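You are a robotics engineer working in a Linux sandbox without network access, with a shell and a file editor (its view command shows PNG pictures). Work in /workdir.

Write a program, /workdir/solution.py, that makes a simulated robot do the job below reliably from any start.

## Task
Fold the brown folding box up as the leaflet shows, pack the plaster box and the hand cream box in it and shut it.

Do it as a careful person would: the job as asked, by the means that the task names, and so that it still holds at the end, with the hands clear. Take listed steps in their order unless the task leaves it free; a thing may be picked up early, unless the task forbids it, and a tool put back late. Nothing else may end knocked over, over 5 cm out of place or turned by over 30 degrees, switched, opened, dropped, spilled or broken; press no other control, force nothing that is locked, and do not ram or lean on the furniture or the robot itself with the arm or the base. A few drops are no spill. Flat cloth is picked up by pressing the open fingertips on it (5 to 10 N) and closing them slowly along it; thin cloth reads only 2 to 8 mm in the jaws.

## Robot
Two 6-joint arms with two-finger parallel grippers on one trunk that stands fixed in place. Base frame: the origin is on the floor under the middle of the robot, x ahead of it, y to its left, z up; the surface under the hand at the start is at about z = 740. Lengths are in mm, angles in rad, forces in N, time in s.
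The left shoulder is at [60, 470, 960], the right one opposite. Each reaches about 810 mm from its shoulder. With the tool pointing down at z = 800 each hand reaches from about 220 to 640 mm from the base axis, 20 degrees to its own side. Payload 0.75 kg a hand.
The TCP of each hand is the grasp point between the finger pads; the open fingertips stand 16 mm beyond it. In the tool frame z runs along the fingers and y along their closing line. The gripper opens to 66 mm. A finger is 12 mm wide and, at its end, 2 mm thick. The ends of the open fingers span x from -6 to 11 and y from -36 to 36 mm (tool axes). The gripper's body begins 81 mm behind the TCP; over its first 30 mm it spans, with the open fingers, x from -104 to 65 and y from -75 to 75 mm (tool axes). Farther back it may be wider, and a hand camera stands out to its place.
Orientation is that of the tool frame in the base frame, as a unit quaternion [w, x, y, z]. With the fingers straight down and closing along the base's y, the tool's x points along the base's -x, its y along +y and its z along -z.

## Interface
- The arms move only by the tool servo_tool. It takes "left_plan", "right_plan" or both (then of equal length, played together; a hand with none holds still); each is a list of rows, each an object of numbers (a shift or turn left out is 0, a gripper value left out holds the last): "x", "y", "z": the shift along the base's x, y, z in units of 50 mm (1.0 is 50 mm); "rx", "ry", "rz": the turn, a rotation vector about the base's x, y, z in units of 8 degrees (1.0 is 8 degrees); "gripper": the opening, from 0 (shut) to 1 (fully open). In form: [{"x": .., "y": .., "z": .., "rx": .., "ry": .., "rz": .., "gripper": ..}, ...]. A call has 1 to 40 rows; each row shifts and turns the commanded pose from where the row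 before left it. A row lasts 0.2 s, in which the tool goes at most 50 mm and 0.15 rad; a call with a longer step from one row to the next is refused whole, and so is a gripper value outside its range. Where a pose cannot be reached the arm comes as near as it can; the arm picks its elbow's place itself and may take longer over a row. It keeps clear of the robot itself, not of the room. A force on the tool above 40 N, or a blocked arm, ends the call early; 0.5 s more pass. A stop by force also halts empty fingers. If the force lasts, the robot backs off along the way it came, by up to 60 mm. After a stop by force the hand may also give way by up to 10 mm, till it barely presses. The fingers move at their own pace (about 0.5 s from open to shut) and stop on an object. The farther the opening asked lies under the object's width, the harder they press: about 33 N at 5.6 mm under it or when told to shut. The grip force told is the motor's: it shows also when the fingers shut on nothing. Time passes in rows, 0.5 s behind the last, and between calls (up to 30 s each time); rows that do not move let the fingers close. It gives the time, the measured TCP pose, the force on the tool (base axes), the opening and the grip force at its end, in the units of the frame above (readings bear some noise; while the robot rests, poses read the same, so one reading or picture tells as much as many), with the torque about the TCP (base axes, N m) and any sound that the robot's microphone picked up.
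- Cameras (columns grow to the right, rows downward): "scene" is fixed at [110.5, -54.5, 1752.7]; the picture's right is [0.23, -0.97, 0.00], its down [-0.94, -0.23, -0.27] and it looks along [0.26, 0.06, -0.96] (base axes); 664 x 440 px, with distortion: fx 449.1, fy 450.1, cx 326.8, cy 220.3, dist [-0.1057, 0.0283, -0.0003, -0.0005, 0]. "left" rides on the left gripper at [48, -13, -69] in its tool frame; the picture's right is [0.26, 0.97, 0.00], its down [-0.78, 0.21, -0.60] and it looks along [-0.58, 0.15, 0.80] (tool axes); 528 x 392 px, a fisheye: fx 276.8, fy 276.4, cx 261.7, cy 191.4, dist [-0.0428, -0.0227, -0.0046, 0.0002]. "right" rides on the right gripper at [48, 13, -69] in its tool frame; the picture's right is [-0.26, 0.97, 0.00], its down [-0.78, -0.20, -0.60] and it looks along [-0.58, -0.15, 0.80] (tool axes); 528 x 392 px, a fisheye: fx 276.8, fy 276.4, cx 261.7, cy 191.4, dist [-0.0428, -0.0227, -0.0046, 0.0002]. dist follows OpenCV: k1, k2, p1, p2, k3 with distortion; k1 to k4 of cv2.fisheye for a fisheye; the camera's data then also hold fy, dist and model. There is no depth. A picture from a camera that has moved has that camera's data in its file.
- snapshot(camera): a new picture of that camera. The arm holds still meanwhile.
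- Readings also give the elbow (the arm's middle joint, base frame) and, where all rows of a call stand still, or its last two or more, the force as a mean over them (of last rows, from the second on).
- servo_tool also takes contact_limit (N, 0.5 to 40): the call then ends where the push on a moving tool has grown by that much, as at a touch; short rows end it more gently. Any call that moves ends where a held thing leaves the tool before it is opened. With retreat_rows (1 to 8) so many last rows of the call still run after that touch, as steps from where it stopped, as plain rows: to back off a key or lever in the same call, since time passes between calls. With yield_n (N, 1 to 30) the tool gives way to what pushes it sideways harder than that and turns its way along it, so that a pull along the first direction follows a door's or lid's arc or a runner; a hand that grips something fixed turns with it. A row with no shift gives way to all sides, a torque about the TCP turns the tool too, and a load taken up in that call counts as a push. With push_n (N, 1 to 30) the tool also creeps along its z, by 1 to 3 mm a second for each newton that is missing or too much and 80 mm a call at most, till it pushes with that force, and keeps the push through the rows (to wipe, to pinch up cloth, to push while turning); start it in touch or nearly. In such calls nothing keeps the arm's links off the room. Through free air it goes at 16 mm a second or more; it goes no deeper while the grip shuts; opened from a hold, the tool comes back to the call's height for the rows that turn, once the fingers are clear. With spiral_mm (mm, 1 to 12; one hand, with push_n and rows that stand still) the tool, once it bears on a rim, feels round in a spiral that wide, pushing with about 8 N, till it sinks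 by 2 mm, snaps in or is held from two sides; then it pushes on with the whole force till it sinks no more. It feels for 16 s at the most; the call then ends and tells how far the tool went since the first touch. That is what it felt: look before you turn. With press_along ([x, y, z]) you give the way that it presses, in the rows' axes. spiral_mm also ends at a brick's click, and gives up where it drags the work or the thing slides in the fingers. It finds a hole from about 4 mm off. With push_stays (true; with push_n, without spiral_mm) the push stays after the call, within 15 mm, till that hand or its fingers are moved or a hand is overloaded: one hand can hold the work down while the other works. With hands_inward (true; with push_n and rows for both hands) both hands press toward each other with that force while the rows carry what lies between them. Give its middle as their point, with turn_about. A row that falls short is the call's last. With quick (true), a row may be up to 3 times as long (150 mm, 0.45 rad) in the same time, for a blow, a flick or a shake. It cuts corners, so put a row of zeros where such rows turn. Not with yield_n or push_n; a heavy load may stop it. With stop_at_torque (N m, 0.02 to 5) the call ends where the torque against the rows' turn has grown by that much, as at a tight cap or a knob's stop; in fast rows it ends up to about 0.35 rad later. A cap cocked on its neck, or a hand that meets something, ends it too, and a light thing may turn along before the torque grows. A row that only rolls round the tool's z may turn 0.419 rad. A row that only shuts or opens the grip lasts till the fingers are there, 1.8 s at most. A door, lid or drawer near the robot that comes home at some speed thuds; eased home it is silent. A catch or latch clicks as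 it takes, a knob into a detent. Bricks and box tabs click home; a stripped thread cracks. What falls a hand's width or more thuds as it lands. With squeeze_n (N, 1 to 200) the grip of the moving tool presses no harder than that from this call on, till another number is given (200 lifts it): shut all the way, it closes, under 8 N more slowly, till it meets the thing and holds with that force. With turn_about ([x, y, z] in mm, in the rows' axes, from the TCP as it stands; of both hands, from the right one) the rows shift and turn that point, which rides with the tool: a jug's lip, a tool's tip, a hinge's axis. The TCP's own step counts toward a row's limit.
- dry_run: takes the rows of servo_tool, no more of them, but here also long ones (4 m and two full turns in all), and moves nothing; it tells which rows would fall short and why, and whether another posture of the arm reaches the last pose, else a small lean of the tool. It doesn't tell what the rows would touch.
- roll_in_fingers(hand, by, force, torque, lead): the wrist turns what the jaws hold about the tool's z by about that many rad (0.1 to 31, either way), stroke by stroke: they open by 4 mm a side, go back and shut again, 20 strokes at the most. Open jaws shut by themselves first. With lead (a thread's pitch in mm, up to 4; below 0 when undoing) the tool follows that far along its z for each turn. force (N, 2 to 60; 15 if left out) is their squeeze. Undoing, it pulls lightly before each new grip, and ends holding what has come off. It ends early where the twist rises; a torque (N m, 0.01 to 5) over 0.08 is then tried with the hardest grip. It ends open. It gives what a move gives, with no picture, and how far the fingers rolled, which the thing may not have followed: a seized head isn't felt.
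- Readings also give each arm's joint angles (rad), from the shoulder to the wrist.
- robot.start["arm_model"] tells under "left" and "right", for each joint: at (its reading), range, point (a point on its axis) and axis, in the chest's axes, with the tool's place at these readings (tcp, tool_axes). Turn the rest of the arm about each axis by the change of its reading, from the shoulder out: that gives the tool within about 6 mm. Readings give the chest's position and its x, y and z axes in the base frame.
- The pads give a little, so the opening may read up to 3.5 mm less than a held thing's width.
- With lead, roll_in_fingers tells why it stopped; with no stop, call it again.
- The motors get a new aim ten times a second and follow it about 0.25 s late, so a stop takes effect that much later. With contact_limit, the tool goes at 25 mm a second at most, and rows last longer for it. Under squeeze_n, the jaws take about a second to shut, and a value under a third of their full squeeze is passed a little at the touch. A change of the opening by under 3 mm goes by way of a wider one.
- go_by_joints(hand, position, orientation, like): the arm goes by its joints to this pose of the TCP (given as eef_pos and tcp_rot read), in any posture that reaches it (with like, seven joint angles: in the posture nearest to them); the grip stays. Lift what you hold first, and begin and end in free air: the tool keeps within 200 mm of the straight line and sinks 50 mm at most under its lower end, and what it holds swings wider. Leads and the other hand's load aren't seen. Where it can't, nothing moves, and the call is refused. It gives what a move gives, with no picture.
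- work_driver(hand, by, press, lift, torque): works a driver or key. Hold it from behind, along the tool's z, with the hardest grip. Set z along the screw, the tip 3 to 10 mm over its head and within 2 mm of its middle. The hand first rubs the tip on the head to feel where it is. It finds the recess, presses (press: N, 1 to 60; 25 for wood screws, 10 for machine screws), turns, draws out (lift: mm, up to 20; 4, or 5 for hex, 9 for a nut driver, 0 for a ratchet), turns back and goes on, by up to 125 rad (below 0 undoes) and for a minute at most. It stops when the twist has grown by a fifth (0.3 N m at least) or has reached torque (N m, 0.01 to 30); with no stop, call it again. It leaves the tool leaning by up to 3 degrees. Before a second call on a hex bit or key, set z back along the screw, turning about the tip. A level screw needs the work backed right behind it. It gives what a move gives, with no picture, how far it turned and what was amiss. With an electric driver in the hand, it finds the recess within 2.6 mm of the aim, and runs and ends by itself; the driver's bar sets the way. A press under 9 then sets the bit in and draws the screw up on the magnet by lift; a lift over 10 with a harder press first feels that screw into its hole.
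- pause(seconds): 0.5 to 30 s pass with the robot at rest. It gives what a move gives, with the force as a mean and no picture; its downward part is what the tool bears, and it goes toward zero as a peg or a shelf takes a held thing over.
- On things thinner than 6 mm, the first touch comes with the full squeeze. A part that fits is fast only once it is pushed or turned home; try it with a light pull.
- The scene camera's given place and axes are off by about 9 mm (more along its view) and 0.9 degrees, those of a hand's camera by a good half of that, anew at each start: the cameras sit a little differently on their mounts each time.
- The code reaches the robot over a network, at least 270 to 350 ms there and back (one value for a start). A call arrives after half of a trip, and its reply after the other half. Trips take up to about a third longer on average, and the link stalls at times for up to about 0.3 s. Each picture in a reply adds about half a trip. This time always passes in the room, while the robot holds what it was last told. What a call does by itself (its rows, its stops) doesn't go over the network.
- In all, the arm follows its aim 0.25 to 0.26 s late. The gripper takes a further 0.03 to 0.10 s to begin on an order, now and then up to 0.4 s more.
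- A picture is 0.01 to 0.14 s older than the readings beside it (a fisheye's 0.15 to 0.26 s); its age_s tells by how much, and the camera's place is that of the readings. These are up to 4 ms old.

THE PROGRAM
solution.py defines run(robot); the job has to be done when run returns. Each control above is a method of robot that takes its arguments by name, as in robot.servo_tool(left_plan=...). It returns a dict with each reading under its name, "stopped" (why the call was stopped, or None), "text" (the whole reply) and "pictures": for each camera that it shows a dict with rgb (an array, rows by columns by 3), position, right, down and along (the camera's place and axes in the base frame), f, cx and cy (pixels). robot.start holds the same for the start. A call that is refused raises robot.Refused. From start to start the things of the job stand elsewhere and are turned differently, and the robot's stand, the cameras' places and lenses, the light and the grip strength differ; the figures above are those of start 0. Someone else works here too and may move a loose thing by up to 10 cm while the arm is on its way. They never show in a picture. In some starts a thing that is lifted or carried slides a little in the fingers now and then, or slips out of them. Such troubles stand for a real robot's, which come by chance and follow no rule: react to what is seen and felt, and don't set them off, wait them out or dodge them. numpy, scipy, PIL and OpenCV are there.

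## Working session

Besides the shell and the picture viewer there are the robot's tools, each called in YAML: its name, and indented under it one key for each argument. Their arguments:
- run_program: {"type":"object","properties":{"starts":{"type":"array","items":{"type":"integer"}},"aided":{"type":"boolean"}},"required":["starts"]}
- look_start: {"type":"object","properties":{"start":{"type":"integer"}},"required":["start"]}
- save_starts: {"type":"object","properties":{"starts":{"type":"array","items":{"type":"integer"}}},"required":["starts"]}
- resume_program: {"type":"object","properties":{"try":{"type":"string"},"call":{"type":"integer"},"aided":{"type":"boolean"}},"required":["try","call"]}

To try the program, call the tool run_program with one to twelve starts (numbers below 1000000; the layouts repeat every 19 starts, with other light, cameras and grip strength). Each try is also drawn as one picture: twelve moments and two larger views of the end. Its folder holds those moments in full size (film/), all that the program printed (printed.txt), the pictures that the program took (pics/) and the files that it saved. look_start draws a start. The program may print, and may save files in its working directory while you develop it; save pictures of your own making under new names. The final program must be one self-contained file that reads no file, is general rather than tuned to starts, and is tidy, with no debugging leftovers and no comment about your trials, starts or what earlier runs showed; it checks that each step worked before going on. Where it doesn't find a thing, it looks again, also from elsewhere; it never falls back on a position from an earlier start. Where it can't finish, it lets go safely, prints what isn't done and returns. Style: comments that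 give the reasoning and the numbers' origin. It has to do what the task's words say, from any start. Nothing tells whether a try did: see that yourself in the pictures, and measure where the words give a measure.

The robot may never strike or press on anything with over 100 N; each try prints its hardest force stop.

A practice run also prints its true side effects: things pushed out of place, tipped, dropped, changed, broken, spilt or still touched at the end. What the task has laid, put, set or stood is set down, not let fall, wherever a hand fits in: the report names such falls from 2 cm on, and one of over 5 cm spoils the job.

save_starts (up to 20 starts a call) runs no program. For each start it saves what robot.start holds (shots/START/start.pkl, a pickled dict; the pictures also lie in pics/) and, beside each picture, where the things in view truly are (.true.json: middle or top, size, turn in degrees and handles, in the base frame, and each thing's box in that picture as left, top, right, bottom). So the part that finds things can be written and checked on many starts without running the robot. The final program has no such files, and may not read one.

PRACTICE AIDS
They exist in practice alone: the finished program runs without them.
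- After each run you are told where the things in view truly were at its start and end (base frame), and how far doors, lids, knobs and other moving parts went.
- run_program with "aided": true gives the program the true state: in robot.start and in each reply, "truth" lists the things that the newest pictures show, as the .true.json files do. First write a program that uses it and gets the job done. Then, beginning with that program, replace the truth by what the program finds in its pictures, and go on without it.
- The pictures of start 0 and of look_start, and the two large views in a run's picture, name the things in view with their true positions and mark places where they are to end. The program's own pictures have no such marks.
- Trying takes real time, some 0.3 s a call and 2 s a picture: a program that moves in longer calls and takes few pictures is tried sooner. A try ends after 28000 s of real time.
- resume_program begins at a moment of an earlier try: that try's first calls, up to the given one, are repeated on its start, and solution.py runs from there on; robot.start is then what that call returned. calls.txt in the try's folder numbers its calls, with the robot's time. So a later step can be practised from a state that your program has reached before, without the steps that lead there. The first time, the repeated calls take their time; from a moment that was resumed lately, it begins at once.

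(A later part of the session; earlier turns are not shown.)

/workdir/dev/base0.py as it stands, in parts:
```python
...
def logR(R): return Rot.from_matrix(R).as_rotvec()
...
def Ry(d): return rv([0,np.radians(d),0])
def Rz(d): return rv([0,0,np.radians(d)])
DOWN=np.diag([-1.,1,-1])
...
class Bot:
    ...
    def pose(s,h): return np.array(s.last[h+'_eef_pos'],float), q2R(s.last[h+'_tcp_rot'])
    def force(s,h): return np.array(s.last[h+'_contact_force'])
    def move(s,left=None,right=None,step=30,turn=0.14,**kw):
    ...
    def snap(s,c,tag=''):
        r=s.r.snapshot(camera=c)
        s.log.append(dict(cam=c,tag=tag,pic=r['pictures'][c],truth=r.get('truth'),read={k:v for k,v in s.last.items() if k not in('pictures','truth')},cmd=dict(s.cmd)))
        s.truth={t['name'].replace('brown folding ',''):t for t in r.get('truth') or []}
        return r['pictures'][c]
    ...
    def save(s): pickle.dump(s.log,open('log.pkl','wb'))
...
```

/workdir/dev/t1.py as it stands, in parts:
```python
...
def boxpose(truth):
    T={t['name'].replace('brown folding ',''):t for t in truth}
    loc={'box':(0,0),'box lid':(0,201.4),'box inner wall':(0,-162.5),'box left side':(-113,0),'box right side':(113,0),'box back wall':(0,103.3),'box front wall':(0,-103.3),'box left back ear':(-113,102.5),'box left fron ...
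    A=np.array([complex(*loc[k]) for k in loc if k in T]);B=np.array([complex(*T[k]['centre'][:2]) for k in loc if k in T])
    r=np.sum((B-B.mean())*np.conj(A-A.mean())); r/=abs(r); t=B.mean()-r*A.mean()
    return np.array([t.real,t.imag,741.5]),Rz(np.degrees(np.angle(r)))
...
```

View /workdir/tmp/a.png

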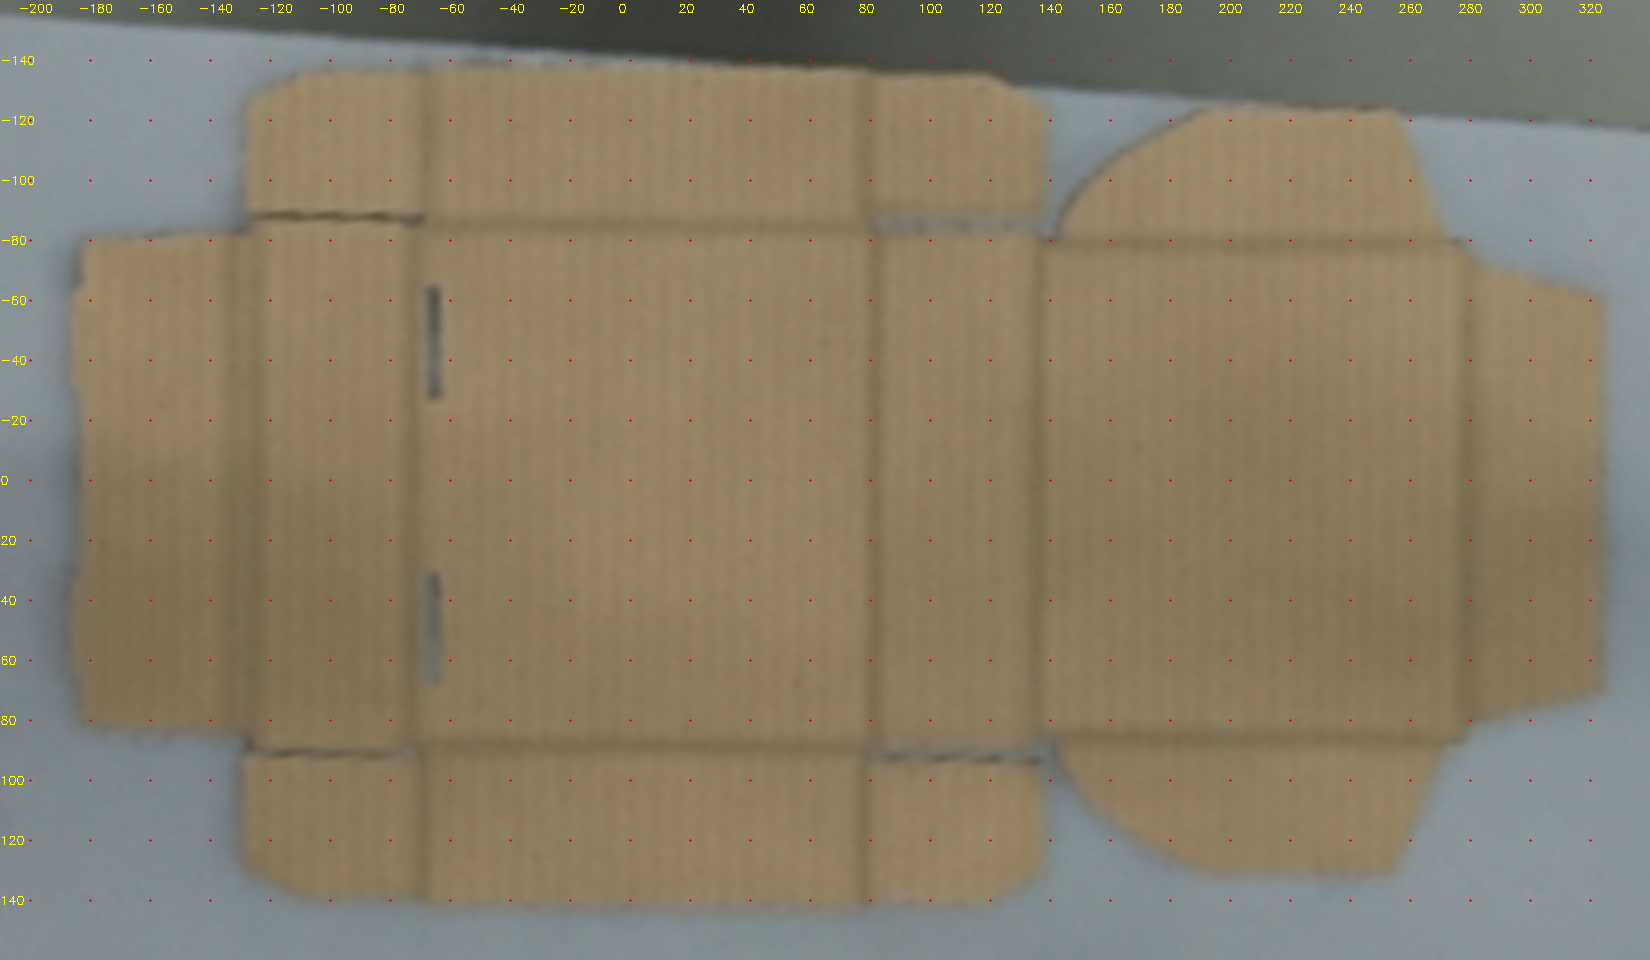

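```bash
cd /workdir && cat > dev/kin0.py <<'EOF'
from base0 import *
SIGN={'left':-1,'right':1}
def rz(a): c,s=np.cos(a),np.sin(a); return np.array([[c,-s,0],[s,c,0],[0,0,1.]])
def ry(a): c,s=np.cos(a),np.sin(a); return np.array([[c,0,s],[0,1.,0],[-s,0,c]])
def shoulder(h): return np.array([60,-470*SIGN[h],960.])
def q6(read,h): return np.array(read[h+'_joint angles'])[[0,1,3,4,5,6]]
def fk(h,q,full=False):
    s=SIGN[h]; S=shoulder(h); R1=rz(s*q[0]); R2=R1@ry(q[1]); E=S+R2@[59.55,0,300]
    R3=R2@ry(q[2]); W=E+R3[:,2]*300; R4=R3@rz(s*q[3]); R5=R4@ry(q[4]); R=R5@rz(s*q[5]); p=W+R[:,2]*199.7
    if full: return p,R,np.array([S,S,E,W,W,W]),np.array([s*R1[:,2],R1[:,1],R1[:,1],s*R3[:,2],R4[:,1],s*R[:,2]])
    return p,R
def ik(h,p,R):
    s=SIGN[h]; w=np.asarray(p)-R[:,2]*199.7-shoulder(h); d=np.linalg.norm(w); a=np.hypot(59.55,300); b=300
    if d>a+b-1: return None
    az=np.arctan2(w[1],w[0]); pol=np.arctan2(np.hypot(*w[:2]),w[2])
    q2=pol-np.arccos((a*a+d*d-b*b)/(2*a*d))-np.arctan2(59.55,300)
    f=pol+np.arccos((b*b+d*d-a*a)/(2*b*d))
    M=(rz(az)@ry(f)).T@R
    return np.array([s*az,q2,f-q2,s*np.arctan2(M[1,2],M[0,2]),np.arccos(M[2,2]),s*np.arctan2(M[2,1],-M[2,0])])
def reach(h,p,R): return np.linalg.norm(np.asarray(p)-R[:,2]*199.7-shoulder(h))
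def tool(yaw,tilt=0,toward=0):
    """fingers point down, leaned by tilt toward azimuth `toward`; yaw 0 = closing along y, camera on the -x side"""
    return Rz(toward)@Ry(-tilt)@Rz(yaw-toward)@DOWN
def boxpose(truth):
    T={t['name'].replace('brown folding ',''):t for t in truth} if isinstance(truth,list) else truth
    loc={'box back wall':(0,76.5),'box front wall':(0,-76.5),'box left side':(-86.5,0),'box right side':(86.5,0)}
    A=[0j];B=[complex(*T['box']['centre'][:2])]
    for k in loc:
        if k in T: A.append(complex(*loc[k]));B.append(complex(*T[k]['pivot'][:2]))
    flat=all(abs(t.get('now',0))<1 for t in T.values())
    loc={'box lid':(0,201.4),'box inner wall':(0,-162.5),'box left side':(-113,0),'box right side':(113,0),'box back wall':(0,103.3),'box front wall':(0,-103.3),'box left back ear':(-113,102.5),'box left front ear':(-113,-102.5),'box right back ear':(113,102.5),'box right front ear':(113,-102.5),'box left lid wing':(-102.5,204.5)}
    if flat:
        for k in loc:
            if k in T: A.append(complex(*loc[k]));B.append(complex(*T[k]['centre'][:2]))
    A=np.array(A);B=np.array(B)
    r=np.sum((B-B.mean())*np.conj(A-A.mean()))+3000*np.exp(1j*np.radians(T['box']['yaw'])); r/=abs(r); t=B.mean()-r*A.mean()
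    return np.array([t.real,t.imag,741.5]),Rz(np.degrees(np.angle(r)))
EOF
cat > solution.py <<'EOF'
import sys; sys.path.insert(0,'/workdir/dev')
from kin0 import *
def run(robot):
    b=Bot(robot); rng=np.random.default_rng(1)
    park={'left':([300,450,1000],DOWN),'right':([330,-400,1000],DOWN)}
    b.move(**park); b.snap('scene'); c0,R0=boxpose(b.truth)
    for h in H:
        n=0; s=SIGN[h]
        while n<26:
            R=tool(s*50+rng.uniform(-140,140),rng.uniform(0,42),s*60+rng.uniform(-70,70))
            tgt=c0+R0@[rng.uniform(-50,50),rng.uniform(-100,100 if h=='right' else 200),0]
            look=R@[-0.3,0,0.95]
            if look[2]>-0.6: continue
            p=tgt+look/look[2]*rng.uniform(70,170)
            if reach(h,p,R)>590 or abs(ik(h,p,R)[5])>2.7 or p[0]>490 or p[0]<300: continue
            b.move(**{h:[(p,R),(p,R),(p,R)]}); b.snap(h); n+=1
            b.p(h,p,b.pose(h)[0]-p,np.degrees(logR(b.pose(h)[1]@R.T)),fk(h,q6(b.last,h))[0]-b.pose(h)[0],np.degrees(q6(b.last,h)-ik(h,p,R)),b.force(h), [l for l in b.last['text'].split('\n') if 'short' in l])
        b.move(**{h:park[h]})
    b.save()
EOF
```

```text
(no output)
```

run_program:
  starts: [9,2]
  aided: true

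```text
start 9: the program ran to its end; ended at 166 s after 108 calls; force stops 0; side effects: none; picture: runs/004_start9/film.png
truly, at the start (base frame, mm): brown folding box middle [422.0, 66.0, 741.0], turned 4.0 degrees; plaster box middle [495.0, -320.0, 751.0], turned -171.0 degrees; brown folding box inside top [422.0, 68.0, 743.0], turned 4.0 degrees; hand cream box middle [576.0, -211.0, 753.0], turned 147.0 degrees; brown folding box inner wall middle [432.0, -96.0, 741.0], turned to -0.0 degrees (shut 90.0, open 0.0); brown folding box left side middle [309.0, 59.0, 741.0], turned to -0.0 degrees (shut 90.0, open 0.0); brown folding box left back ear middle [302.0, 161.0, 741.0], turned to 0.0 degrees (shut 90.0, open 0.0); brown folding box wall top middle [430.0, -67.0, 741.0], turned to -0.0 degrees (shut 90.0, open 0.0); brown folding box back wall middle [415.0, 169.0, 741.0], turned to -0.0 degrees (shut 90.0, open 0.0); brown folding box left front ear middle [316.0, -44.0, 741.0], turned to -0.0 degrees (shut 90.0, open 0.0); brown folding box front wall middle [428.0, -37.0, 741.0], turned to -0.0 degrees (shut 90.0, open 0.0); brown folding box left lid wing middle [307.0, 263.0, 741.0], turned to 0.0 degrees (shut 90.0, open 0.0); yellow-taped parcel middle [388.0, -435.0, 761.0], turned -93.0 degrees; brown folding box lid middle [409.0, 267.0, 741.0], turned to 0.0 degrees (shut 90.0, open 0.0); brown folding box right side middle [535.0, 73.0, 741.0], turned to -0.0 degrees (shut 90.0, open 0.0); brown folding box right back ear middle [528.0, 175.0, 741.0], turned to 0.0 degrees (shut 90.0, open 0.0)
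truly, at the end (base frame, mm): brown folding box middle [422.0, 66.0, 741.0], turned 4.0 degrees; plaster box middle [495.0, -320.0, 751.0], turned -171.0 degrees; brown folding box inside top [422.0, 68.0, 743.0], turned 4.0 degrees; hand cream box middle [576.0, -211.0, 753.0], turned 147.0 degrees; yellow-taped parcel middle [388.0, -435.0, 761.0], turned -93.0 degrees; orange-taped parcel middle [388.0, -528.0, 766.0], turned -87.0 degrees; brown folding box left lid wing middle [307.0, 263.0, 741.0], turned to 0.0 degrees (shut 90.0, open 0.0); purple-taped parcel middle [388.0, -621.0, 763.0], turned -91.0 degrees; brown folding box left back ear middle [302.0, 161.0, 741.0], turned to 0.0 degrees (shut 90.0, open 0.0); brown folding box lid flap middle [403.0, 360.0, 741.0], turned to 0.0 degrees (shut 90.0, open 0.0); brown folding box lid middle [409.0, 267.0, 741.0], turned to 0.0 degrees (shut 90.0, open 0.0); brown folding box back wall middle [415.0, 169.0, 741.0], turned to -0.0 degrees (shut 90.0, open 0.0); red-taped parcel middle [388.0, -714.0, 765.0], turned -88.0 degrees; route basket middle [565.0, -620.0, 787.0], turned -90.0 degrees; brown folding box inner wall middle [432.0, -96.0, 741.0], turned to -0.0 degrees (shut 90.0, open 0.0); brown folding box left side middle [309.0, 59.0, 741.0], turned to -0.0 degrees (shut 90.0, open 0.0)
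truly, parts that move: brown folding box inner wall turns from 90 (shut) to 0 (open) degrees: -0 at the start, -0 to -0 on the way, -0 at the end; brown folding box left side turns from 90 (shut) to 0 (open) degrees: -0 at the start, -0 to -0 on the way, -0 at the end; brown folding box left back ear turns from 90 (shut) to 0 (open) degrees: 0 at the start, 0 to 0 on the way, 0 at the end; brown folding box wall top turns from 90 (shut) to 0 (open) degrees: -0 at the start, -0 to -0 on the way, -0 at the end; brown folding box back wall turns from 90 (shut) to 0 (open) degrees: -0 at the start, -0 to -0 on the way, -0 at the end; brown folding box left front ear turns from 90 (shut) to 0 (open) degrees: -0 at the start, -0 to -0 on the way, -0 at the end; brown folding box front wall turns from 90 (shut) to 0 (open) degrees: -0 at the start, -0 to -0 on the way, -0 at the end; brown folding box left lid wing turns from 90 (shut) to 0 (open) degrees: 0 at the start, 0 to 0 on the way, 0 at the end

start 2: the program ran to its end; ended at 150 s after 108 calls; force stops 1, the hardest at 40 N; side effects: none; picture: runs/004_start2/film.png
truly, at the start (base frame, mm): brown folding box middle [440.0, -8.0, 741.0], turned 11.0 degrees; plaster box middle [527.0, -322.0, 751.0], turned 170.0 degrees; brown folding box inside top [440.0, -6.0, 743.0], turned 11.0 degrees; hand cream box middle [338.0, -326.0, 753.0], turned 142.0 degrees; brown folding box left back ear middle [309.0, 70.0, 741.0], turned to 0.0 degrees (shut 90.0, open 0.0); brown folding box left side middle [329.0, -30.0, 741.0], turned to -0.0 degrees (shut 90.0, open 0.0); brown folding box back wall middle [420.0, 94.0, 741.0], turned to -0.0 degrees (shut 90.0, open 0.0); brown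 folding box left lid wing middle [299.0, 172.0, 741.0], turned to 0.0 degrees (shut 90.0, open 0.0); brown folding box lid middle [400.0, 190.0, 741.0], turned to 0.0 degrees (shut 90.0, open 0.0); brown folding box left front ear middle [350.0, -131.0, 741.0], turned to -0.0 degrees (shut 90.0, open 0.0); brown folding box front wall middle [461.0, -109.0, 741.0], turned to -0.0 degrees (shut 90.0, open 0.0); brown folding box right back ear middle [531.0, 115.0, 741.0], turned to 0.0 degrees (shut 90.0, open 0.0); brown folding box right side middle [551.0, 15.0, 741.0], turned to -0.0 degrees (shut 90.0, open 0.0); brown folding box wall top middle [467.0, -138.0, 741.0], turned to -0.0 degrees (shut 90.0, open 0.0); brown folding box right lid wing middle [500.0, 213.0, 741.0], turned to 0.0 degrees (shut 90.0, open 0.0); brown folding box inner wall middle [473.0, -167.0, 741.0], turned to -0.0 degrees (shut 90.0, open 0.0)
truly, at the end (base frame, mm): brown folding box middle [433.0, 58.0, 742.0], turned 8.0 degrees; plaster box middle [527.0, -322.0, 751.0], turned 170.0 degrees; brown folding box inside top [432.0, 60.0, 743.0], turned 8.0 degrees; hand cream box middle [338.0, -326.0, 753.0], turned 142.0 degrees; yellow-taped parcel middle [338.0, -535.0, 761.0], turned -93.0 degrees; orange-taped parcel middle [338.0, -628.0, 766.0], turned -87.0 degrees; brown folding box left lid wing middle [304.0, 247.0, 742.0], turned to 0.1 degrees (shut 90.0, open 0.0); brown folding box left back ear middle [307.0, 145.0, 742.0], turned to 0.1 degrees (shut 90.0, open 0.0); brown folding box lid flap middle [394.0, 350.0, 742.0], turned to 0.0 degrees (shut 90.0, open 0.0); brown folding box lid middle [406.0, 258.0, 742.0], turned to -0.0 degrees (shut 90.0, open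 0.0); purple-taped parcel middle [338.0, -721.0, 763.0], turned -91.0 degrees; brown folding box back wall middle [419.0, 161.0, 742.0], turned to 0.0 degrees (shut 90.0, open 0.0); green face cloth middle [458.0, 435.0, 759.0], its own corners [[379.0, 436.0, 744.0], [462.0, 371.0, 745.0], [606.0, 480.0, 743.0], [355.0, 484.0, 743.0]], 38% lying open; route basket middle [515.0, -720.0, 787.0], turned -90.0 degrees; brown folding box left side middle [320.0, 43.0, 742.0], turned to 0.0 degrees (shut 90.0, open 0.0); brown folding box right lid wing middle [507.0, 274.0, 742.0], turned to 0.0 degrees (shut 90.0, open 0.0)
truly, parts that move: brown folding box left back ear turns from 90 (shut) to 0 (open) degrees: 0 at the start, 0 to 0.1 on the way, 0.1 at the end; brown folding box left side turns from 90 (shut) to 0 (open) degrees: -0 at the start, -0 to -0 on the way, 0 at the end; brown folding box back wall turns from 90 (shut) to 0 (open) degrees: -0 at the start, -0 to -0 on the way, 0 at the end; brown folding box left lid wing turns from 90 (shut) to 0 (open) degrees: 0 at the start, 0 to 0.1 on the way, 0.1 at the end; brown folding box lid turns from 90 (shut) to 0 (open) degrees: 0 at the start, 0 to 0 on the way, -0 at the end; brown folding box left front ear turns from 90 (shut) to 0 (open) degrees: -0 at the start, -0 to -0 on the way, 0 at the end; brown folding box front wall turns from 90 (shut) to 0 (open) degrees: -0 at the start, -0.2 to -0 on the way, 0 at the end; brown folding box right back ear turns from 90 (shut) to 0 (open) degrees: 0 at the start, 0 to 0.2 on the way, 0.2 at the end
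```

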